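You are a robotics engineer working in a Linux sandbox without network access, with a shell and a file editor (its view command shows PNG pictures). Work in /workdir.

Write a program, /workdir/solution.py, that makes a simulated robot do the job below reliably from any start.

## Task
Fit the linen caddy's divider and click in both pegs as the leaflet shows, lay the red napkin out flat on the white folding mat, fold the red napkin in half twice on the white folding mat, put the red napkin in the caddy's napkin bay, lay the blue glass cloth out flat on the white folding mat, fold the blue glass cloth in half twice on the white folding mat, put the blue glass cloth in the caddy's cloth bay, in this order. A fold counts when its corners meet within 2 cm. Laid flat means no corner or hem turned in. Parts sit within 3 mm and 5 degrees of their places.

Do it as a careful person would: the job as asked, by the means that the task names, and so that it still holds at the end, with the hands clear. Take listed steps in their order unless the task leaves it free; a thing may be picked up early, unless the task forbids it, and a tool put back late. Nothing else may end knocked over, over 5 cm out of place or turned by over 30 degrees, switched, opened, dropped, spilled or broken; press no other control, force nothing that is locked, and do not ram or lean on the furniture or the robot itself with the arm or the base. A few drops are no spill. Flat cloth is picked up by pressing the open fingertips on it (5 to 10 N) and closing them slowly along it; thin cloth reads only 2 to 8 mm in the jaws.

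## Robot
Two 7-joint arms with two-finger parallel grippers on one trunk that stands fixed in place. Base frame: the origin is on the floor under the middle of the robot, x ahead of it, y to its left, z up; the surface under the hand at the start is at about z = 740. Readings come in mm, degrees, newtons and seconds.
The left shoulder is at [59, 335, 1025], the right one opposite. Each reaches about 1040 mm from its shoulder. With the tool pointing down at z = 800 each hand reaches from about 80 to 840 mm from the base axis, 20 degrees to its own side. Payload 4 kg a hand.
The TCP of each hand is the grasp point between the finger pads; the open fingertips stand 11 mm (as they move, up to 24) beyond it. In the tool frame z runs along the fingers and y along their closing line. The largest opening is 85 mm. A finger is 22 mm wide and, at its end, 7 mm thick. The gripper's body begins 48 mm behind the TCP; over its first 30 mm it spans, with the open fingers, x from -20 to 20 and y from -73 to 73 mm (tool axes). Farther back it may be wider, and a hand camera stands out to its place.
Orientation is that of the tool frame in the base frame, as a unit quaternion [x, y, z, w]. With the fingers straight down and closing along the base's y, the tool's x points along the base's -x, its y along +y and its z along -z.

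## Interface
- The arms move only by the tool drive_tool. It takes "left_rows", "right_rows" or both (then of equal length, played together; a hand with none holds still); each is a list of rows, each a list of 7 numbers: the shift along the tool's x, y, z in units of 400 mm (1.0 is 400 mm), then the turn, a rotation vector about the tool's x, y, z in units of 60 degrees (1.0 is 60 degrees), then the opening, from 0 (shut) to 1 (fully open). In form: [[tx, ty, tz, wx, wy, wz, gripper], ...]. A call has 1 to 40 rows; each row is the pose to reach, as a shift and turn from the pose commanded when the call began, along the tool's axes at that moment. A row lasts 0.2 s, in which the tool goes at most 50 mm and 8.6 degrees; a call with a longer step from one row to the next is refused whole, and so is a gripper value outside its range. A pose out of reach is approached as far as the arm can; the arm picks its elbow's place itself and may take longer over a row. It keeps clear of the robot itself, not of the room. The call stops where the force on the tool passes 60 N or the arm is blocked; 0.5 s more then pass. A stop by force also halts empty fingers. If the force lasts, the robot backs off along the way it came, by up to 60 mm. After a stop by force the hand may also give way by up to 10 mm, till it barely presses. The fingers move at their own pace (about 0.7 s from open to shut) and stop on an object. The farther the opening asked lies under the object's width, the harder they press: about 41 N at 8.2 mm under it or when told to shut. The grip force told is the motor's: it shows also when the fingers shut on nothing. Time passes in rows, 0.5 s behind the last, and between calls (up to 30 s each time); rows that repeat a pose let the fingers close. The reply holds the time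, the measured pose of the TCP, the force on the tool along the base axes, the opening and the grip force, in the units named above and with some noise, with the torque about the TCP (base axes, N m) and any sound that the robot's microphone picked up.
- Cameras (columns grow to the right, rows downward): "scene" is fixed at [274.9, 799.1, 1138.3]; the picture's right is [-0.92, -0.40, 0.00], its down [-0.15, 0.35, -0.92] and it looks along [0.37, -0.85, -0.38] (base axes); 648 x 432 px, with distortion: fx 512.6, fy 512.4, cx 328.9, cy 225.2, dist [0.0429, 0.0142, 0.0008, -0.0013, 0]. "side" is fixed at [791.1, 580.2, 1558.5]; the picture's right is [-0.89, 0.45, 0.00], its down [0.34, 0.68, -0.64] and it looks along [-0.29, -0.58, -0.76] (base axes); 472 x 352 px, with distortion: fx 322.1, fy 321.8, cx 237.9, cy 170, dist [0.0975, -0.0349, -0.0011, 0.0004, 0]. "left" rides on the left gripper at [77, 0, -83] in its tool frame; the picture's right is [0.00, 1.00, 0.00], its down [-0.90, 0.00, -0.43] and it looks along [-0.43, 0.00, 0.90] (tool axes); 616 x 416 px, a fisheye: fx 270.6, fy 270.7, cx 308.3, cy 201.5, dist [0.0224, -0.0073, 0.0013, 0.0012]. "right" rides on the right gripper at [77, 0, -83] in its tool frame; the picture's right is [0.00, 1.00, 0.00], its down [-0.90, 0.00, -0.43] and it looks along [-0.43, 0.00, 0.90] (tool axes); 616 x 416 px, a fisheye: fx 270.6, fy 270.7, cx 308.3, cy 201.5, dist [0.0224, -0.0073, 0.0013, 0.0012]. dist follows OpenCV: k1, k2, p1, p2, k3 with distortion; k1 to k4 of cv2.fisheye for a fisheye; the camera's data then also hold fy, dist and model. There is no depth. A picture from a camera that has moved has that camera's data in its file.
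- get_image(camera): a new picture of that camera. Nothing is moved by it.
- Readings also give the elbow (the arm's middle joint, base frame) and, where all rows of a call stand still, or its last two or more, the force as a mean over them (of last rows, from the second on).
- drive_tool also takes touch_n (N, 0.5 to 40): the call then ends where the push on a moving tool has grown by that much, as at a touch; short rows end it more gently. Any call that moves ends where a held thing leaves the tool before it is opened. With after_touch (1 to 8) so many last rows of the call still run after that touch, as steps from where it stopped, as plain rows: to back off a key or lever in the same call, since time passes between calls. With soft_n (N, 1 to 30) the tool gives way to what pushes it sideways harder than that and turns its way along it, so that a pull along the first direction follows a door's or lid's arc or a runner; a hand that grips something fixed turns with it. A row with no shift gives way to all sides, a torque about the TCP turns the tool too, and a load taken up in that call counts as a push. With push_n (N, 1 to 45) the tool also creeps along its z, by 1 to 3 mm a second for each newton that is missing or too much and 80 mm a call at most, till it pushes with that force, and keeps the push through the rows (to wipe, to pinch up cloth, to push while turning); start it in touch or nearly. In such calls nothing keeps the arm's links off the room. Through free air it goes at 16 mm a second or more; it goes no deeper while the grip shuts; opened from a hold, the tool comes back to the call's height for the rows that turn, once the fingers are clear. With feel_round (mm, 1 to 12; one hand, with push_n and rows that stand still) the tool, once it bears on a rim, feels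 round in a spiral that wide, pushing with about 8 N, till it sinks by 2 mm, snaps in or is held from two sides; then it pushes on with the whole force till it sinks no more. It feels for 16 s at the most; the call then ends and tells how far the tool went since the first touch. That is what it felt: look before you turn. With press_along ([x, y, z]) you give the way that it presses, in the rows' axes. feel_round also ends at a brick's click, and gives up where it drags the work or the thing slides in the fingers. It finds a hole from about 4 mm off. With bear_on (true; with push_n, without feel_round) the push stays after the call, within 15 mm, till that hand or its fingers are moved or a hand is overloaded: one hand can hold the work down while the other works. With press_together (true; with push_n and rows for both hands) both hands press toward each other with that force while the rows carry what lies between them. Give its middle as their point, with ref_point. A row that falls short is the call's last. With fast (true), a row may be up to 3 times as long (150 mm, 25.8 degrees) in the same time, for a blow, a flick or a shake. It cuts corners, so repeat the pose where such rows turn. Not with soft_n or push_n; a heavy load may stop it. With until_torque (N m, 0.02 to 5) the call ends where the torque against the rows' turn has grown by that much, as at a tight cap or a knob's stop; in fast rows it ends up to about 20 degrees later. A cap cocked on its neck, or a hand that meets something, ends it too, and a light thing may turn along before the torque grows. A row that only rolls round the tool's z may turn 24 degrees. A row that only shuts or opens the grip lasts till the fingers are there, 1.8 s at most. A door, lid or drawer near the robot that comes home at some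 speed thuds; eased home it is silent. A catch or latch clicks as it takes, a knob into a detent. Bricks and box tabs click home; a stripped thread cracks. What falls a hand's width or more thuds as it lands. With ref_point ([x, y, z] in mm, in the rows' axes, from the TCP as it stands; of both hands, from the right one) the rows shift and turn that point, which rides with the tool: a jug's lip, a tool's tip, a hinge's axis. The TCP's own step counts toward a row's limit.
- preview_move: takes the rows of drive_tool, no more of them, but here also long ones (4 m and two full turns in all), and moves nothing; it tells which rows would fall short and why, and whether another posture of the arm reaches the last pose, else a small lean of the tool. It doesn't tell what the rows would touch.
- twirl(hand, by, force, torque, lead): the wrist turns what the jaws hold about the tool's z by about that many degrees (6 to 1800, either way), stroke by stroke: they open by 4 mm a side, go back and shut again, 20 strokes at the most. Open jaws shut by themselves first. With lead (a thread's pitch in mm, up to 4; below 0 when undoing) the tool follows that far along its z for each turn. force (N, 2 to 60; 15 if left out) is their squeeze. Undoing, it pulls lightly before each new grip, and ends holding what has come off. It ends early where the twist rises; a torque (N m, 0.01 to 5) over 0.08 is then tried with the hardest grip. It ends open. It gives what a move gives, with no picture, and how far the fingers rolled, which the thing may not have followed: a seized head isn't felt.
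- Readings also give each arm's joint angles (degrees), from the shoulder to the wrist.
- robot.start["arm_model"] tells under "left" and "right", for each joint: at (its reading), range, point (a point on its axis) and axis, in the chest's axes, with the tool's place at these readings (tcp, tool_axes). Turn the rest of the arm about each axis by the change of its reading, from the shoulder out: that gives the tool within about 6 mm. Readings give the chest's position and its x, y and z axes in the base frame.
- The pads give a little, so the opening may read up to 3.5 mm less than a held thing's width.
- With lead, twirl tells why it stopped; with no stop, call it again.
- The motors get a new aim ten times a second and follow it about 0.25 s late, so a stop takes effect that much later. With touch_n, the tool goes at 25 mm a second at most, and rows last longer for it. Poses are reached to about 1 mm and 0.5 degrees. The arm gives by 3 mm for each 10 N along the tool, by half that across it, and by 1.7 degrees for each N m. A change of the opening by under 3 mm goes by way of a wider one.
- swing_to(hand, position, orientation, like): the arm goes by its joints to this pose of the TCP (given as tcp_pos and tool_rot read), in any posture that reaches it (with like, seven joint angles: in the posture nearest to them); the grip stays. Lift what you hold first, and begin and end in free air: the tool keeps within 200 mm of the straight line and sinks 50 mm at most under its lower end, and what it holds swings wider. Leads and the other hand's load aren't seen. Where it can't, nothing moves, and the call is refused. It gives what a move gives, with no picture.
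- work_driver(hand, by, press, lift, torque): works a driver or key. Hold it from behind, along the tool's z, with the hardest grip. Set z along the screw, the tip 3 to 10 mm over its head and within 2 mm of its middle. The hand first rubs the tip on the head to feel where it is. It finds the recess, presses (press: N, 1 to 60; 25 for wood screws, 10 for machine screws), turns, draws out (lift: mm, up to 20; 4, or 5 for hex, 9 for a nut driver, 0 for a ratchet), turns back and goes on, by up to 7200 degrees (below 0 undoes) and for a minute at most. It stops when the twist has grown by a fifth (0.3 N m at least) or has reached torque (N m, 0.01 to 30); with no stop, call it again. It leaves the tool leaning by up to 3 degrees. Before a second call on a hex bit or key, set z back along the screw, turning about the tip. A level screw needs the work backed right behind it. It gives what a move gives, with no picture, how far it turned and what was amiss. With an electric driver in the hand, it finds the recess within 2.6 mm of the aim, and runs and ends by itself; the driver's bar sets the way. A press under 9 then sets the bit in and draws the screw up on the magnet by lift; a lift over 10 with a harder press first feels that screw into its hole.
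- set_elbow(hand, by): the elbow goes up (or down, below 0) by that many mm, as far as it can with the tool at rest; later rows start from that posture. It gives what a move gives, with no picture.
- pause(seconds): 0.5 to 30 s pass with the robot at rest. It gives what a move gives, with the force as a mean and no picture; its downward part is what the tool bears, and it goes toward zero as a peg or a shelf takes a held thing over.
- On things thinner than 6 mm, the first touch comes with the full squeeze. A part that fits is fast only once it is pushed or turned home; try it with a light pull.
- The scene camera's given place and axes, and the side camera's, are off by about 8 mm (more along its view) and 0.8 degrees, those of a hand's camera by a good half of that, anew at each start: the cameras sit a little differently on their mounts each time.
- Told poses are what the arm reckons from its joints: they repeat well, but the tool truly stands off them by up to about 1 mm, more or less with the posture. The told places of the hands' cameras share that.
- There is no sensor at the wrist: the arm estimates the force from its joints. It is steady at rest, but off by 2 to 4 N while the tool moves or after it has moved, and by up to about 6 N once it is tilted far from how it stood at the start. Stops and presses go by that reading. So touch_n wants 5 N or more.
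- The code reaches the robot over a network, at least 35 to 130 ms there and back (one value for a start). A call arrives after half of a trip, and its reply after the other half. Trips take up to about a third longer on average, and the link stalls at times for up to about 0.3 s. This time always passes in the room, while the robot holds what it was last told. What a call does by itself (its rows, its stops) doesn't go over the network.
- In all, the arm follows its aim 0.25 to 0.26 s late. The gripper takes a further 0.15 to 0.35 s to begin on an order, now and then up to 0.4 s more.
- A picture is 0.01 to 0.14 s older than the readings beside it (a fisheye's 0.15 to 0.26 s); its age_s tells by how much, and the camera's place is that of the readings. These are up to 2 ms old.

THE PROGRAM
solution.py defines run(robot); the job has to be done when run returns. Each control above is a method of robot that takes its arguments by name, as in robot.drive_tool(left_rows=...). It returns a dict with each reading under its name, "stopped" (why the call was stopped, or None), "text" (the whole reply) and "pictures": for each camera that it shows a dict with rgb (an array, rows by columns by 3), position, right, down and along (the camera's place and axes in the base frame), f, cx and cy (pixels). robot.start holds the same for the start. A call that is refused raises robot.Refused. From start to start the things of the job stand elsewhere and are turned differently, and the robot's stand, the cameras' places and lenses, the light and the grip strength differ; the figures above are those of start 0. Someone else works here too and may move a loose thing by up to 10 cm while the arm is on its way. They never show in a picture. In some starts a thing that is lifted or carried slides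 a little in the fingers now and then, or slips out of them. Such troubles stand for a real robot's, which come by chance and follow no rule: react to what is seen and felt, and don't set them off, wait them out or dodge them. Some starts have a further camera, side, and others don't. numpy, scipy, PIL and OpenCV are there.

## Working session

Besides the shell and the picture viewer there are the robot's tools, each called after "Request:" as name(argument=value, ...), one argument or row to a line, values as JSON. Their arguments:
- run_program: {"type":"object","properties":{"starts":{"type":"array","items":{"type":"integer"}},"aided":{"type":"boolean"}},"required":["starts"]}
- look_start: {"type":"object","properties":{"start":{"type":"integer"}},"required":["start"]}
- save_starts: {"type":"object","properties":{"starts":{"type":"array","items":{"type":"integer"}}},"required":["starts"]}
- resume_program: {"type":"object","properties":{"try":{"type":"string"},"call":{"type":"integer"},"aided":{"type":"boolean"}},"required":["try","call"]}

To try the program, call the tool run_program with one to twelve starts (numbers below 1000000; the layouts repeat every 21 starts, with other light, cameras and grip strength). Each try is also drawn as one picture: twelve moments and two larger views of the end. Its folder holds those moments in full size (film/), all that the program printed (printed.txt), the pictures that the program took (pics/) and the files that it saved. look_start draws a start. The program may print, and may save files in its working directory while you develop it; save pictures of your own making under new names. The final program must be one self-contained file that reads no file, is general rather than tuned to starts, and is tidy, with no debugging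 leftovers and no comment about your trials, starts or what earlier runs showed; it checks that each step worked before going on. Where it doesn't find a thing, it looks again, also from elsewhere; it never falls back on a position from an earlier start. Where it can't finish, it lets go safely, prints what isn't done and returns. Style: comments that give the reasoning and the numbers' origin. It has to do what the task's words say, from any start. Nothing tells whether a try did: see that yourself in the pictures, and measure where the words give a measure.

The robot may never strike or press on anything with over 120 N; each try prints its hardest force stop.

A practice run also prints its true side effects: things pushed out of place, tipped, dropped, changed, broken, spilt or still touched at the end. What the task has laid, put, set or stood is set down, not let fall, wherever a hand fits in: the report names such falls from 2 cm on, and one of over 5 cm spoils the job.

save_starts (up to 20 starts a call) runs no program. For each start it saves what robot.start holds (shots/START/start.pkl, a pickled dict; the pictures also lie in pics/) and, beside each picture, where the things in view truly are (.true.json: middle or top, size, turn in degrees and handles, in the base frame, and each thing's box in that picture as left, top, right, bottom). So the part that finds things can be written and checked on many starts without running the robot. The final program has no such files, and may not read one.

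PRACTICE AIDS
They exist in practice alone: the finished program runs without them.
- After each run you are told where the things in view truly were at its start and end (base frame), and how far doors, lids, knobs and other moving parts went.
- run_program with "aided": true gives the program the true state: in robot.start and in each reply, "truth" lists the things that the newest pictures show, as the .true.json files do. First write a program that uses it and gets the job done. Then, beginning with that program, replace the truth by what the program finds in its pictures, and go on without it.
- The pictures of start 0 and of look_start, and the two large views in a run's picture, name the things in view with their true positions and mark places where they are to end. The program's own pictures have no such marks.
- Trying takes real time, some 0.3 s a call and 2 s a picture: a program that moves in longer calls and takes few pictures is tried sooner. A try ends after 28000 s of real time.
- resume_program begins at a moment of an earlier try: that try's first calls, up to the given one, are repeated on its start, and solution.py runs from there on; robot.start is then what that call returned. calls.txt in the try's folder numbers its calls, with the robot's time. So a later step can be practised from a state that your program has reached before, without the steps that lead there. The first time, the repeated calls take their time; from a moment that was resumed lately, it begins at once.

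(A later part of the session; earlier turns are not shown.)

```bash
cd /workdir; for d in runs/075*; do echo == $d; grep "FLAT\|fold options\|laid\|smoothed t\|^ONCE\|drawn\|swept\|SWEEP\|behind\|RESULT\|hanging t\|free t\|SETBACK\|Error\|Laying" $d/log.txt | cut -c1-125; done
```

```text
== runs/075_start3056
  FLAT t316 [[-152, 116, 1], [-148, -167, 1], [159, -167, 1], [160, 113, 1]] top 7 d [283, 307, 280, 312, 420, 416] open 1.0
  fold options [(68.0, 'rl')] -180
   laid t354 l(ahead -9 in 2 z 12/1) r(ahead 5 in 21 z 6/1)
   smoothed t368 l(ahead -2 in -7 z 11/1) r(ahead 12 in 11 z 2/0)
ONCE t=374 sides [285, 150, 284, 148] l(ahead -2 in -7 z 11/1) r(ahead 12 in 11 z 2/0) top 17
ONCE t=387 sides [293, 149, 278, 148] l(ahead -5 in -12 z 11/1) r(ahead 12 in 17 z 7/0) top 18
ONCE t=401 sides [298, 145, 278, 147] l(ahead -7 in -17 z 10/1) r(ahead 15 in 22 z 7/0) top 18
   drawn t413 l(ahead -7 in -15 z 11/1) r(ahead 20 in 20 z 5/0)
   drawn t425 l(ahead -4 in -14 z 11/1) r(ahead 20 in 20 z 5/0)
ONCE t=430 sides [294, 155, 278, 146] l(ahead -4 in -14 z 11/1) r(ahead 20 in 20 z 5/0) top 17
  fold options [(43.0, 'lr'), (267.0, 'rl'), (44.0, 'lr'), (233.0, 'rl'), (32.0, 'lr'), (221.0, 'rl'), (406.0, 'lr'), (310.0,
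SETBACK the arms would not reach
== runs/075_start3066
  FLAT t313 [[-146, 140, 3], [-139, -150, 16], [154, -160, 7], [142, 135, 18]] top 18 d [290, 293, 295, 288, 424, 400] open 1
  fold options [(27.0, 'rl')] 180
   laid t338 l(ahead -14 in 7 z 5/3) r(ahead -9 in 1 z 11/15)
   smoothed t352 l(ahead 3 in -21 z 17/2) r(ahead 10 in 17 z 1/16)
ONCE t=359 sides [274, 125, 316, 141] l(ahead -97 in 17 z 4/2) r(ahead 20 in 42 z 1/15) top 33
   drawn t373 l(ahead -97 in 17 z 3/2) r(ahead 31 in 45 z 1/15)
   drawn t391 l(ahead -67 in 7 z 4/4) r(ahead 34 in 41 z 1/15)
ONCE t=397 sides [315, 153, 282, 148] l(ahead -67 in 7 z 4/4) r(ahead 34 in 41 z 1/15) top 24
  fold options [(70.0, 'lr'), (76.0, 'rl'), (66.0, 'lr'), (80.0, 'rl'), (71.0, 'lr'), (87.0, 'rl'), (141.0, 'lr'), (104.0, 'r
  left behind? 1.00 of 45 [5 5 5 5 5 5 5 5 5]  l:c3[-34, 12, -11]
   smoothed t437 SPREAD 3d 292 L2-4 [[-40, 34], [-288, -49], [-289, 5]] z [15, 1, 4, 2]
ONCE t=441 sides [315, 154, 286, 134] l(ahead -54 in 1 z 4/2) r(ahead 34 in 40 z 1/15) top 23
   drawn t454 SPREAD 3d 292 L2-4 [[-42, 42], [-288, -49], [-289, 5]] z [16, 0, 4, 2]
   drawn t467 SPREAD 3d 293 L2-4 [[-39, 45], [-290, -41], [-289, 5]] z [16, 1, 2, 2]
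ONCE t=472 sides [320, 164, 286, 134] l(ahead -46 in -1 z 2/2) r(ahead 45 in 39 z 1/16) top 16
SETBACK the cloth has shifted
== runs/075_start3092
  FLAT t202 [[148, 113, 4], [150, -153, 7], [-158, -154, 4], [-156, 126, 1]] top 23 d [266, 308, 280, 304, 406, 414] open 0.9
  fold options [(44.0, 'rl')] 180
   laid t234 l(ahead -16 in 28 z 8/1) r(ahead -11 in 16 z 8/4)
   smoothed t244 l(ahead -11 in 22 z 3/1) r(ahead -7 in 9 z 4/5)
ONCE t=250 sides [275, 150, 273, 157] l(ahead -11 in 22 z 3/1) r(ahead -7 in 9 z 4/5) top 32
   drawn t265 l(ahead -11 in 20 z 3/1) r(ahead 6 in 10 z 2/4)
   drawn t282 l(ahead 11 in 23 z 3/1) r(ahead 6 in 9 z 2/4)
ONCE t=290 sides [274, 150, 271, 148] l(ahead 11 in 23 z 3/1) r(ahead 6 in 9 z 2/4) top 24
  fold options [(29.0, 'lr'), (450.0, 'rl')] -90
  left behind? 0.00 of 45 [0 0 0 0 0 0 0 0 0]  l:c3[-6, 2, -3] l:c0[11, 1, 12]
   laid t322 SPREAD 3d 44 L2-4 [[-8, 1], [-27, -10], [-25, -34]] z [3, 3, 23, 17]
   drawn t354 SPREAD 3d 20 L2-4 [[-1, 3], [-10, -1], [-8, -10]] z [2, 3, 9, 17]
SWEEP -1.2
   swept t370 SPREAD 3d 18 L2-4 [[0, 4], [-10, 0], [-9, -4]] z [2, 4, 9, 17]
   hanging t390 SPREAD 3d 62 L2-4 [[11, 31], [21, 30], [32, 25]] z [30, 44, 64, 77]
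   free t396 SPREAD 3d 38 L2-4 [[-1, 24], [-13, 25], [-26, 25]] z [1, 2, 7, 14]
RESULT D blue jaws 5.8 change [[-1, 20], [-3, 25], [-17, 29]]
   drawn t409 SPREAD 3d 41 L2-4 [[1, 30], [-9, 33], [-22, 32]] z [1, 3, 9, 13]
   hanging t430 SPREAD 3d 48 L2-4 [[21, -4], [30, 5], [33, 24]] z [26, 28, 34, 51]
   free t438 SPREAD 3d 32 L2-4 [[19, -11], [24, -19], [-1, -10]] z [1, 1, 9, 24]
RESULT E blue jaws 3.2 change [[18, -41], [33, -52], [21, -42]]
   hanging t454 SPREAD 3d 97 L2-4 [[-25, 8], [-21, 3], [37, 27]] z [44, 1, 8, 73]
   free t461 SPREAD 3d 35 L2-4 [[2, 16], [1, 9], [1, 30]] z [8, 1, 5, 26]
RESULT C blue jaws 6.7 change [[-17, 27], [-23, 28], [2, 40]]
   hanging t479 SPREAD 3d 161 L2-4 [[-98, -76], [1, -109], [-88, -101]] z [1, 76, 119, 38]
   free t485 SPREAD 3d 129 L2-4 [[-66, -60], [29, -43], [-77, -102]] z [1, 7, 1, 20]
RESULT G blue jaws 3.2 change [[-68, -76], [28, -52], [-78, -132]]
   smoothed t497 SPREAD 3d 129 L2-4 [[-67, -61], [28, -45], [-77, -102]] z [1, 6, 1, 21]
== runs/075_start3109
  FLAT t249 [[-143, -163, 4], [148, -154, 15], [156, 137, 1], [-138, 136, 9]] top 15 d [291, 291, 294, 299, 423, 407] open 1.
  fold options [(74.0, 'rl')] 0
   laid t287 l(ahead -0 in 20 z 13/1) r(ahead 10 in 11 z 16/15)
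   smoothed t300 l(ahead 17 in 13 z 1/1) r(ahead 21 in 9 z 5/11)
ONCE t=305 sides [299, 148, 299, 152] l(ahead 17 in 13 z 1/1) r(ahead 21 in 9 z 5/11) top 19
ONCE t=320 sides [295, 131, 293, 135] l(ahead 5 in 14 z 3/1) r(ahead 6 in 6 z 10/11) top 18
   drawn t328 l(ahead 6 in 14 z 3/1) r(ahead 13 in 7 z 10/12)
   drawn t338 l(ahead 10 in 16 z 1/1) r(ahead 13 in 7 z 10/12)
ONCE t=343 sides [297, 139, 295, 142] l(ahead 10 in 16 z 1/1) r(ahead 13 in 7 z 10/12) top 18
  fold options [(222.0, 'lr'), (22.0, 'rl')] -90
  left behind? 0.00 of 45 [0 0 0 0 0 0 0 0 0]  r:c3[7, -1, 2] r:c2[-8, -1, -1]
   laid t376 SPREAD 3d 43 L2-4 [[-6, 16], [-30, -9], [-24, -23]] z [11, 9, 19, 15]
   drawn t410 SPREAD 3d 40 L2-4 [[-3, 15], [-15, 0], [-7, -24]] z [6, 6, 8, 13]
SWEEP -0.3
   swept t424 SPREAD 3d 37 L2-4 [[-2, 15], [-11, 6], [-8, -21]] z [7, 6, 11, 10]
   hanging t444 SPREAD 3d 49 L2-4 [[-9, 26], [5, 16], [13, 11]] z [19, 18, 49, 59]
   free t450 SPREAD 3d 26 L2-4 [[4, 25], [-13, 12], [-16, 12]] z [5, 1, 8, 8]
RESULT B red jaws 2.5 change [[6, 10], [-2, 6], [-8, 33]]
   drawn t469 SPREAD 3d 27 L2-4 [[5, 26], [-7, 18], [-7, 20]] z [4, 1, 10, 12]
   hanging t497 SPREAD 3d 57 L2-4 [[-16, 33], [0, 31], [-3, 36]] z [39, 39, 73, 83]
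   free t503 SPREAD 3d 47 L2-4 [[1, 37], [-17, 34], [-24, 40]] z [4, 1, 7, 4]
RESULT D red jaws 4.7 change [[-4, 11], [-10, 16], [-17, 20]]
   drawn t528 SPREAD 3d 44 L2-4 [[6, 37], [-6, 36], [-4, 43]] z [2, 1, 8, 12]
   hanging t553 SPREAD 3d 27 L2-4 [[5, 3], [4, 14], [3, 15]] z [36, 22, 40, 46]
   free t560 SPREAD 3d 20 L2-4 [[14, 8], [0, 14], [-3, 14]] z [3, 1, 9, 9]
RESULT E red jaws 2.8 change [[8, -29], [6, -22], [1, -29]]
   hanging t587 SPREAD 3d 163 L2-4 [[-51, 17], [-44, 17], [-44, 16]] z [7, 146, 162, 163]
   free t593 SPREAD 3d 83 L2-4 [[74, -8], [79, 4], [81, 3]] z [0, 0, 13, 18]
RESULT F red jaws 5.9 change [[60, -16], [79, -10], [84, -11]]
== runs/075_start3137
Laying out the blue cloth: stopped in row 2 (left hand): the force on the tool passed its limit at 60 N (the readings are fro
Laying out the blue cloth: stopped in row 2 (left hand): the force on the tool passed its limit at 60 N (the readings are fro
Laying out the blue cloth: the fingers caught on something hard.
Laying out the blue cloth: stopped in row 3 (left hand): the force on the tool passed its limit at 73 N (the readings are fro
Laying out the blue cloth: the fingers caught on something hard.
Laying out the blue cloth: stopped in row 3 (left hand): the force on the tool passed its limit at 68 N (the readings are fro
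Laying out the blue cloth: stopped in row 3 (left hand): the force on the tool passed its limit at 68 N (the readings are fro
Laying out the blue cloth: a pose is out of reach.
SETBACK the blue cloth won't lie flat
== runs/075_start3166
  FLAT t241 [[-145, -158, 1], [-138, 140, 2], [161, 132, 1], [154, -163, 1]] top 5 d [298, 299, 295, 299, 421, 420] open 1.0
  fold options [(39.0, 'rl')] -180
   laid t263 l(ahead -14 in 15 z 8/2) r(ahead -18 in 12 z 8/1)
   smoothed t283 l(ahead -13 in 2 z 9/1) r(ahead -12 in 6 z 5/1)
ONCE t=287 sides [298, 151, 302, 153] l(ahead -13 in 2 z 9/1) r(ahead -12 in 6 z 5/1) top 14
   drawn t300 l(ahead -11 in -2 z 10/1) r(ahead -1 in 9 z 3/1)
   drawn t317 l(ahead 8 in 2 z 7/1) r(ahead -1 in 7 z 3/1)
ONCE t=323 sides [299, 138, 302, 155] l(ahead 8 in 2 z 7/1) r(ahead -1 in 7 z 3/1) top 18
  fold options [(141.0, 'lr'), (42.0, 'rl'), (138.0, 'lr'), (48.0, 'rl'), (152.0, 'lr'), (60.0, 'rl'), (176.0, 'lr'), (67.0, 
  left behind? 0.69 of 45 [0 0 2 4 5 5 5 5 5]  r:c2[1, -1, 8]
   smoothed t362 SPREAD 3d 295 L2-4 [[-6, -1], [-295, -5], [-294, -12]] z [1, 3, 13, 1]
ONCE t=366 sides [294, 141, 300, 144] l(ahead 7 in -1 z 13/1) r(ahead -1 in 6 z 3/1) top 16
   drawn t378 SPREAD 3d 295 L2-4 [[-8, 5], [-295, -5], [-294, -12]] z [1, 3, 13, 1]
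   drawn t390 SPREAD 3d 296 L2-4 [[-8, 5], [-296, 0], [-294, -12]] z [1, 3, 11, 1]
ONCE t=395 sides [297, 144, 302, 152] l(ahead 12 in -2 z 11/1) r(ahead 5 in 8 z 3/1) top 16
  fold options [(137.0, 'lr'), (48.0, 'rl'), (132.0, 'lr'), (46.0, 'rl'), (145.0, 'lr'), (60.0, 'rl'), (153.0, 'lr'), (67.0, 
  left behind? 0.00 of 45 [0 0 0 0 0 0 0 0 0]  r:c1[-9, 10, -6] r:c2[3, 1, 16]
   laid t436 SPREAD 3d 58 L2-4 [[-7, 3], [-18, -11], [-36, -43]] z [1, 3, 6, 17]
   drawn t474 SPREAD 3d 51 L2-4 [[2, 7], [0, -7], [-28, -32]] z [1, 2, 4, 14]
SWEEP -1.2
   swept t490 SPREAD 3d 50 L2-4 [[2, 6], [1, -7], [-28, -32]] z [1, 2, 4, 15]
   hanging t511 SPREAD 3d 75 L2-4 [[10, 5], [22, -9], [47, -33]] z [32, 35, 39, 81]
   free t518 SPREAD 3d 56 L2-4 [[-2, 6], [1, -8], [-31, -36]] z [1, 1, 8, 25]
RESULT B red jaws 3.2 change [[-4, 0], [0, -1], [-3, -4]]
   drawn t535 SPREAD 3d 42 L2-4 [[-1, 7], [5, -8], [-20, -28]] z [1, 1, 3, 14]
   hanging t555 SPREAD 3d 83 L2-4 [[7, 4], [24, 3], [57, -19]] z [21, 32, 37, 78]
   free t562 SPREAD 3d 53 L2-4 [[-6, 16], [0, 4], [-30, -25]] z [1, 1, 13, 24]
RESULT C red jaws 2.4 change [[-5, 9], [-5, 12], [-10, 3]]
   drawn t575 SPREAD 3d 50 L2-4 [[-10, 16], [-2, 0], [-31, -27]] z [4, 3, 13, 17]
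   hanging t603 SPREAD 3d 88 L2-4 [[27, 5], [56, -5], [68, 5]] z [40, 44, 56, 96]
   free t610 SPREAD 3d 60 L2-4 [[11, -10], [31, -44], [1, -57]] z [1, 1, 1, 20]
RESULT E red jaws 2.4 change [[21, -26], [33, -44], [32, -30]]
   drawn t629 SPREAD 3d 53 L2-4 [[12, -8], [33, -40], [5, -50]] z [1, 1, 1, 17]
== runs/075_start3175
  FLAT t218 [[-140, -161, 1], [125, -155, 1], [144, 147, 1], [-134, 151, 1]] top 7 d [265, 302, 278, 312, 418, 400] open 1.0
  fold options [(21.0, 'rl')] -180
   laid t247 l(ahead -9 in 11 z 7/1) r(ahead -28 in 18 z 9/1)
   smoothed t260 l(ahead -7 in -2 z 4/1) r(ahead -15 in 10 z 18/1)
ONCE t=265 sides [302, 136, 310, 134] l(ahead -7 in -2 z 4/1) r(ahead -15 in 10 z 18/1) top 18
   drawn t279 l(ahead -7 in -2 z 4/1) r(ahead -5 in 15 z 17/1)
   drawn t292 l(ahead 1 in -0 z 4/1) r(ahead -5 in 14 z 17/1)
ONCE t=299 sides [304, 134, 308, 136] l(ahead 1 in -0 z 4/1) r(ahead -5 in 14 z 17/1) top 17
  fold options [(192.0, 'lr'), (292.0, 'rl'), (33.0, 'lr'), (243.0, 'rl'), (42.0, 'lr'), (232.0, 'rl'), (81.0, 'lr'), (351.0,
  left behind? 0.00 of 45 [0 0 0 0 0 0 0 0 0]  l:c0[-1, 0, -1] l:c1[7, 0, 22]
   laid t340 SPREAD 3d 39 L2-4 [[1, 0], [-17, -9], [-25, -29]] z [1, 4, 5, 9]
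   drawn t373 SPREAD 3d 22 L2-4 [[0, 5], [-9, 6], [5, -11]] z [1, 5, 4, 7]
SWEEP -1.2
   swept t391 SPREAD 3d 25 L2-4 [[1, 6], [-8, 6], [12, -9]] z [1, 4, 4, 8]
   hanging t411 SPREAD 3d 34 L2-4 [[2, 8], [-2, 10], [11, 25]] z [38, 40, 43, 59]
   free t418 SPREAD 3d 37 L2-4 [[0, 11], [-3, 13], [-12, 34]] z [1, 3, 1, 8]
RESULT C blue jaws 3.1 change [[-1, 5], [5, 7], [-24, 43]]
   hanging t438 SPREAD 3d 48 L2-4 [[6, -11], [4, -9], [3, 25]] z [47, 44, 49, 76]
   free t444 SPREAD 3d 43 L2-4 [[23, -3], [25, -8], [12, 33]] z [2, 1, 1, 4]
RESULT D blue jaws 4.9 change [[23, -14], [28, -21], [24, -1]]
   hanging t464 SPREAD 3d 37 L2-4 [[5, -9], [11, -30], [16, 3]] z [42, 35, 42, 58]
   free t470 SPREAD 3d 43 L2-4 [[13, -10], [8, -36], [-4, 5]] z [1, 4, 4, 9]
RESULT B blue jaws 3.1 change [[-10, -7], [-17, -28], [-16, -28]]
   hanging t490 SPREAD 3d 223 L2-4 [[-42, -76], [-31, -81], [-61, -52]] z [8, 209, 213, 216]
   free t497 SPREAD 3d 124 L2-4 [[100, 73], [106, 61], [78, 96]] z [9, 4, 5, 11]
RESULT G blue jaws 8.0 change [[87, 83], [98, 97], [82, 91]]
   smoothed t513 SPREAD 3d 131 L2-4 [[101, 74], [106, 64], [84, 101]] z [9, 2, 2, 8]
== runs/075_start3195
  FLAT t232 [[-148, -162, 1], [-144, 135, 2], [157, 135, 1], [151, -158, 8]] top 9 d [297, 301, 293, 299, 425, 415] open 1.0
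  fold options [(37.0, 'rl')] 180
   laid t255 l(ahead -8 in 10 z 9/1) r(ahead -14 in 10 z 10/1)
   smoothed t268 l(ahead -0 in 2 z 9/1) r(ahead -8 in 3 z 2/1)
ONCE t=273 sides [290, 139, 303, 143] l(ahead -0 in 2 z 9/1) r(ahead -8 in 3 z 2/1) top 14
   drawn t286 l(ahead 1 in 1 z 9/1) r(ahead 0 in 5 z 1/1)
   drawn t297 l(ahead 6 in 1 z 7/1) r(ahead 0 in 5 z 1/1)
ONCE t=304 sides [291, 141, 302, 154] l(ahead 6 in 1 z 7/1) r(ahead 0 in 5 z 1/1) top 13
  fold options [(111.0, 'lr'), (61.0, 'rl'), (119.0, 'lr'), (56.0, 'rl'), (134.0, 'lr'), (71.0, 'rl'), (197.0, 'lr'), (78.0, 
  left behind? 0.22 of 45 [0 0 0 0 0 0 0 5 5]  r:c2[2, 0, 5]
   laid t348 SPREAD 3d 193 L2-4 [[-7, -1], [-20, -20], [-146, -123]] z [1, 2, 11, 29]
   drawn t386 SPREAD 3d 189 L2-4 [[2, 3], [4, -8], [-136, -124]] z [1, 1, 5, 22]
SWEEP -0.3
   swept t404 SPREAD 3d 188 L2-4 [[3, 3], [4, -7], [-134, -124]] z [1, 1, 5, 21]
   hanging t431 SPREAD 3d 204 L2-4 [[24, 2], [45, -3], [12, 3]] z [34, 30, 42, 234]
   free t438 SPREAD 3d 183 L2-4 [[18, -10], [24, -26], [-122, -124]] z [1, 1, 4, 32]
RESULT E red jaws 2.2 change [[15, -13], [20, -19], [12, 0]]
   drawn t456 SPREAD 3d 181 L2-4 [[17, -8], [26, -15], [-117, -124]] z [1, 1, 9, 32]
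   hanging t476 SPREAD 3d 201 L2-4 [[-80, -12], [-65, -26], [-32, -107]] z [45, 1, 1, 171]
   free t483 SPREAD 3d 174 L2-4 [[-42, -36], [-23, -54], [-124, -122]] z [1, 0, 1, 8]
RESULT B red jaws 1.9 change [[-59, -28], [-49, -39], [-7, 2]]
   drawn t496 SPREAD 3d 174 L2-4 [[-45, -41], [-26, -58], [-117, -128]] z [1, 0, 1, 12]
   hanging t517 SPREAD 3d 217 L2-4 [[-59, -63], [2, -134], [12, -110]] z [89, 9, 1, 209]
   free t524 SPREAD 3d 175 L2-4 [[-10, -61], [52, -133], [-92, -149]] z [1, 1, 1, 1]
RESULT A red jaws 3.3 change [[35, -20], [78, -75], [25, -21]]
   drawn t545 SPREAD 3d 189 L2-4 [[-25, -70], [37, -143], [-105, -156]] z [19, 0, 2, 4]
   hanging t574 SPREAD 3d 199 L2-4 [[-39, -46], [33, -40], [-15, -120]] z [211, 171, 102, 53]
   free t585 SPREAD 3d 201 L2-4 [[-34, -57], [-35, -74], [-116, -164]] z [2, 0, 1, 8]
RESULT F red jaws 3.7 change [[-9, 13], [-72, 69], [-11, -8]]
== runs/075_start3230
  FLAT t201 [[159, 117, 7], [153, -148, 22], [-147, -167, 1], [-152, 113, 1]] top 22 d [265, 301, 280, 311, 417, 401] open 1.
  fold options [(22.0, 'rl')] -180
   laid t226 l(ahead -3 in 17 z 4/1) r(ahead -6 in -3 z 2/1)
   smoothed t234 l(ahead 4 in 10 z 2/1) r(ahead -2 in -7 z 1/1)
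ONCE t=240 sides [131, 285, 154, 279] l(ahead 4 in 10 z 2/1) r(ahead -2 in -7 z 1/1) top 15
   drawn t253 l(ahead 6 in 8 z 2/1) r(ahead 7 in -6 z 1/1)
   drawn t264 l(ahead 16 in 11 z 1/1) r(ahead 8 in -6 z 1/1)
ONCE t=271 sides [140, 284, 148, 279] l(ahead 16 in 11 z 1/1) r(ahead 8 in -6 z 1/1) top 15
  fold options [(26.0, 'lr'), (283.0, 'rl')] -90
  left behind? 0.36 of 45 [0 0 0 1 1 2 3 4 5]  l:c0[8, 1, 1]
   smoothed t303 SPREAD 3d 280 L2-4 [[4, 8], [-269, 25], [-276, -4]] z [1, 1, 0, 3]
ONCE t=308 sides [157, 280, 146, 281] l(ahead 29 in 7 z 0/3) r(ahead 8 in -4 z 1/1) top 15
ONCE t=322 sides [134, 279, 148, 281] l(ahead 13 in 5 z 2/1) r(ahead 8 in -3 z 1/1) top 16
ONCE t=337 sides [142, 280, 150, 281] l(ahead 18 in 7 z 1/2) r(ahead 0 in -4 z 1/1) top 16
   drawn t349 SPREAD 3d 279 L2-4 [[3, 7], [-269, 15], [-276, -3]] z [1, 1, 1, 2]
ONCE t=355 sides [142, 280, 149, 282] l(ahead 18 in 7 z 1/2) r(ahead 7 in -3 z 1/1) top 16
  fold options [(55.0, 'lr'), (286.0, 'rl'), (34.0, 'lr'), (241.0, 'rl'), (121.0, 'lr'), (241.0, 'rl'), (inf, 'lr'), (342.0, 
  left behind? 0.00 of 45 [0 0 0 0 0 0 0 0 0]  l:c0[3, 1, 5] l:c3[-13, 1, -1]
   laid t388 SPREAD 3d 49 L2-4 [[1, 5], [-8, -15], [-14, -38]] z [1, 1, 28, 20]
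   drawn t423 SPREAD 3d 33 L2-4 [[2, 9], [11, -1], [2, -21]] z [1, 1, 15, 15]
SWEEP -0.3
   swept t441 SPREAD 3d 27 L2-4 [[2, 9], [14, -1], [4, -16]] z [1, 1, 11, 12]
   hanging t465 SPREAD 3d 48 L2-4 [[4, 15], [25, 1], [37, -10]] z [38, 44, 45, 67]
   free t471 SPREAD 3d 29 L2-4 [[1, 12], [19, -3], [6, -14]] z [1, 1, 14, 12]
RESULT D blue jaws 7.5 change [[-1, 3], [5, -2], [2, 2]]
   hanging t490 SPREAD 3d 118 L2-4 [[-4, 6], [85, -67], [84, -30]] z [30, 22, 50, 67]
   free t496 SPREAD 3d 120 L2-4 [[9, 5], [63, -97], [71, -93]] z [1, 1, 1, 26]
RESULT E blue jaws 2.3 change [[8, -7], [44, -94], [65, -79]]
   drawn t516 SPREAD 3d 122 L2-4 [[8, 12], [63, -97], [74, -86]] z [1, 1, 1, 15]
   hanging t536 SPREAD 3d 126 L2-4 [[-68, 4], [-20, -47], [46, -29]] z [92, 10, 11, 52]
   free t543 SPREAD 3d 80 L2-4 [[8, 7], [63, -45], [76, -15]] z [4, 2, 6, 25]
RESULT C blue jaws 2.9 change [[0, -5], [0, 52], [2, 71]]
   drawn t557 SPREAD 3d 83 L2-4 [[6, 1], [65, -51], [75, -8]] z [7, 6, 4, 9]
   hanging t579 SPREAD 3d 151 L2-4 [[-51, 9], [33, 34], [-27, -15]] z [60, 134, 38, 168]
   free t585 SPREAD 3d 112 L2-4 [[25, 70], [6, -26], [40, 36]] z [6, 13, 9, 96]
RESULT G blue jaws 4.7 change [[19, 69], [-59, 25], [-35, 44]]
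   smoothed t598 SPREAD 3d 138 L2-4 [[53, 76], [2, -30], [84, 80]] z [3, 8, 9, 27]
== runs/075_start3247
  FLAT t208 [[-138, 140, 10], [158, 135, 4], [153, -164, 1], [-146, -152, 1]] top 10 d [296, 299, 299, 292, 420, 418] open 0.
  fold options [(25.0, 'lr')] 180
SETBACK the fingers missed the cloth
== runs/075_start3269
  FLAT t357 [[-119, 150, 4], [154, 146, 12], [162, -162, 8], [-119, -162, 1]] top 14 d [273, 308, 281, 312, 419, 411] open 1.
  fold options [(75.0, 'rl')] -180
   laid t401 l(ahead -22 in -2 z 8/3) r(ahead 25 in 28 z 2/1)
   smoothed t414 l(ahead -14 in -12 z 9/2) r(ahead 29 in 25 z 1/1)
ONCE t=418 sides [320, 150, 304, 137] l(ahead -14 in -12 z 9/2) r(ahead 29 in 25 z 1/1) top 20
ONCE t=431 sides [335, 150, 303, 145] l(ahead -21 in -20 z 10/3) r(ahead 35 in 32 z 1/1) top 23
   drawn t442 l(ahead -20 in -20 z 10/3) r(ahead 42 in 32 z 1/1)
   drawn t453 l(ahead -15 in -18 z 9/3) r(ahead 42 in 32 z 1/1)
ONCE t=458 sides [327, 157, 302, 139] l(ahead -15 in -18 z 9/3) r(ahead 42 in 32 z 1/1) top 20
  fold options [(inf, 'lr'), (inf, 'rl'), (154.0, 'lr'), (223.0, 'rl'), (51.0, 'lr'), (198.0, 'rl'), (180.0, 'lr'), (432.0, '
  left behind? 0.27 of 45 [0 0 0 0 2 2 2 3 3]  l:c1[-10, 1, 11]
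   laid t507 SPREAD 3d 90 L2-4 [[-23, 37], [-17, 6], [-74, 10]] z [1, 1, 5, 51]
   drawn t541 SPREAD 3d 66 L2-4 [[-23, 37], [-13, 6], [-40, 52]] z [1, 1, 6, 1]
SWEEP -1.2
   swept t558 SPREAD 3d 66 L2-4 [[-23, 37], [-14, 6], [-40, 53]] z [1, 1, 6, 1]
   hanging t584 SPREAD 3d 109 L2-4 [[-12, 38], [11, 20], [32, 73]] z [28, 52, 54, 103]
   free t590 SPREAD 3d 85 L2-4 [[-26, 38], [-19, 16], [-59, 61]] z [1, 1, 6, 1]
RESULT C blue jaws 3.1 change [[-3, 1], [-5, 10], [-19, 8]]
   drawn t606 SPREAD 3d 81 L2-4 [[-26, 38], [-16, 15], [-51, 63]] z [1, 1, 6, 1]
   hanging t633 SPREAD 3d 56 L2-4 [[-17, 29], [23, 10], [-14, 52]] z [31, 24, 40, 37]
   free t640 SPREAD 3d 63 L2-4 [[-12, 39], [14, 3], [-25, 52]] z [1, 1, 2, 1]
RESULT E blue jaws 6.7 change [[14, 1], [30, -12], [26, -11]]
   drawn t654 SPREAD 3d 64 L2-4 [[-12, 39], [14, 3], [-23, 55]] z [1, 1, 2, 2]
== runs/075_start3295
  FLAT t230 [[-146, -160, 1], [151, -161, 11], [158, 137, 3], [-138, 137, 1]] top 11 d [297, 298, 296, 297, 425, 415] open 1.
  fold options [(29.0, 'lr')] -180
   laid t264 l(ahead -13 in 4 z 2/1) r(ahead -16 in 7 z 9/1)
   smoothed t278 l(ahead -14 in -3 z 1/1) r(ahead -15 in 8 z 4/1)
ONCE t=283 sides [291, 149, 297, 146] l(ahead -14 in -3 z 1/1) r(ahead -15 in 8 z 4/1) top 14
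   drawn t300 l(ahead -1 in 1 z 2/1) r(ahead -15 in 5 z 3/1)
   drawn t316 l(ahead -1 in -5 z 1/1) r(ahead 2 in 8 z 4/1)
ONCE t=322 sides [292, 150, 296, 145] l(ahead -1 in -5 z 1/1) r(ahead 2 in 8 z 4/1) top 16
  fold options [(34.0, 'lr'), (183.0, 'rl'), (35.0, 'lr'), (190.0, 'rl'), (52.0, 'lr'), (190.0, 'rl'), (63.0, 'lr'), (221.0, 
  left behind? 0.93 of 45 [3 4 5 5 5 5 5 5 5]  l:c1[8, 0, 4]
   smoothed t367 SPREAD 3d 296 L2-4 [[5, -1], [-279, -1], [-291, 5]] z [1, 1, 2, 4]
ONCE t=373 sides [285, 144, 298, 144] l(ahead -1 in -5 z 1/1) r(ahead -6 in 12 z 2/4) top 15
   drawn t386 SPREAD 3d 295 L2-4 [[4, 3], [-279, -1], [-291, 5]] z [1, 1, 2, 4]
   drawn t397 SPREAD 3d 295 L2-4 [[4, 3], [-279, 6], [-291, 4]] z [1, 1, 1, 4]
ONCE t=403 sides [286, 145, 298, 147] l(ahead 3 in -4 z 1/1) r(ahead 2 in 12 z 1/4) top 16
  fold options [(46.0, 'lr'), (172.0, 'rl'), (37.0, 'lr'), (178.0, 'rl'), (59.0, 'lr'), (170.0, 'rl'), (57.0, 'lr'), (213.0, 
  left behind? 0.00 of 45 [0 0 0 0 0 0 0 0 0]  l:c0[-2, 0, 10] l:c1[5, 0, 12]
   laid t444 SPREAD 3d 41 L2-4 [[2, 1], [-22, -24], [-17, -35]] z [1, 1, 4, 4]
   drawn t474 SPREAD 3d 24 L2-4 [[2, 2], [-3, -9], [4, -21]] z [1, 1, 18, 6]
SWEEP -0.3
   swept t492 SPREAD 3d 19 L2-4 [[1, 2], [1, -5], [5, -16]] z [1, 1, 17, 7]
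   hanging t518 SPREAD 3d 28 L2-4 [[7, -2], [27, 1], [20, 8]] z [24, 25, 33, 41]
   free t525 SPREAD 3d 19 L2-4 [[0, 7], [5, -1], [-3, 11]] z [0, 1, 17, 7]
RESULT B red jaws 5.7 change [[-1, 5], [4, 4], [-8, 27]]
   hanging t552 SPREAD 3d 59 L2-4 [[34, 6], [57, 13], [45, 22]] z [28, 25, 32, 50]
   free t558 SPREAD 3d 33 L2-4 [[24, 2], [18, 4], [8, 23]] z [0, 0, 27, 5]
RESULT C red jaws 2.4 change [[24, -5], [13, 5], [11, 12]]
   hanging t579 SPREAD 3d 55 L2-4 [[12, -5], [43, -18], [53, 5]] z [12, 6, 23, 26]
   free t586 SPREAD 3d 51 L2-4 [[30, -1], [43, -22], [39, -9]] z [1, 1, 16, 7]
RESULT E red jaws 3.2 change [[6, -3], [25, -26], [31, -32]]
   hanging t605 SPREAD 3d 190 L2-4 [[-14, -18], [-28, -1], [-90, 26]] z [28, 133, 176, 193]
   free t611 SPREAD 3d 84 L2-4 [[58, -1], [69, 31], [62, 52]] z [1, 5, 21, 25]
RESULT F red jaws 2.7 change [[28, 0], [26, 53], [23, 61]]
```

```bash
cd /workdir; ls; ls runs | tail -30; wc -l src/*.py; cat dev/mk.sh
```

```text
__pycache__
dev
log.txt
pics
runs
shots
solution.py
src
src_v1
src_v10
src_v11
src_v12
src_v13
src_v14
src_v2
src_v3
src_v4
src_v5
src_v6
src_v7
src_v8
src_v9
start0
view
073_start2656
073_start2678
073_start2701
073_start2725
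073_start2747
073_start2763
074_start2793
074_start2815
074_start2838
074_start2860
074_start2882
074_start2906
074_start2929
074_start2951
074_start2974
074_start2998
074_start3020
074_start3038
075_start3056
075_start3066
075_start3092
075_start3109
075_start3137
075_start3166
075_start3175
075_start3195
075_start3230
075_start3247
075_start3269
075_start3295
   119 src/10_geometry.py
   382 src/20_motion.py
   172 src/30_eyes.py
   206 src/40_find.py
    94 src/50_bench.py
   105 src/70_outline.py
   276 src/75_hands.py
    67 src/78_touch.py
   415 src/79_parts.py
   285 src/80_cloth.py
   254 src/85_fold.py
    56 src/88_stow.py
  2431 total
#!/bin/bash
# mk.sh experiment.py -> solution.py (library + dev helpers + experiment); also dev/lib.py
cd /workdir
cat src/[1-8]*.py dev/devhead.py > dev/lib.py
[ -n "$1" ] && cat dev/lib.py "$1" > solution.py && python3 -m py_compile solution.py
exit 0
```

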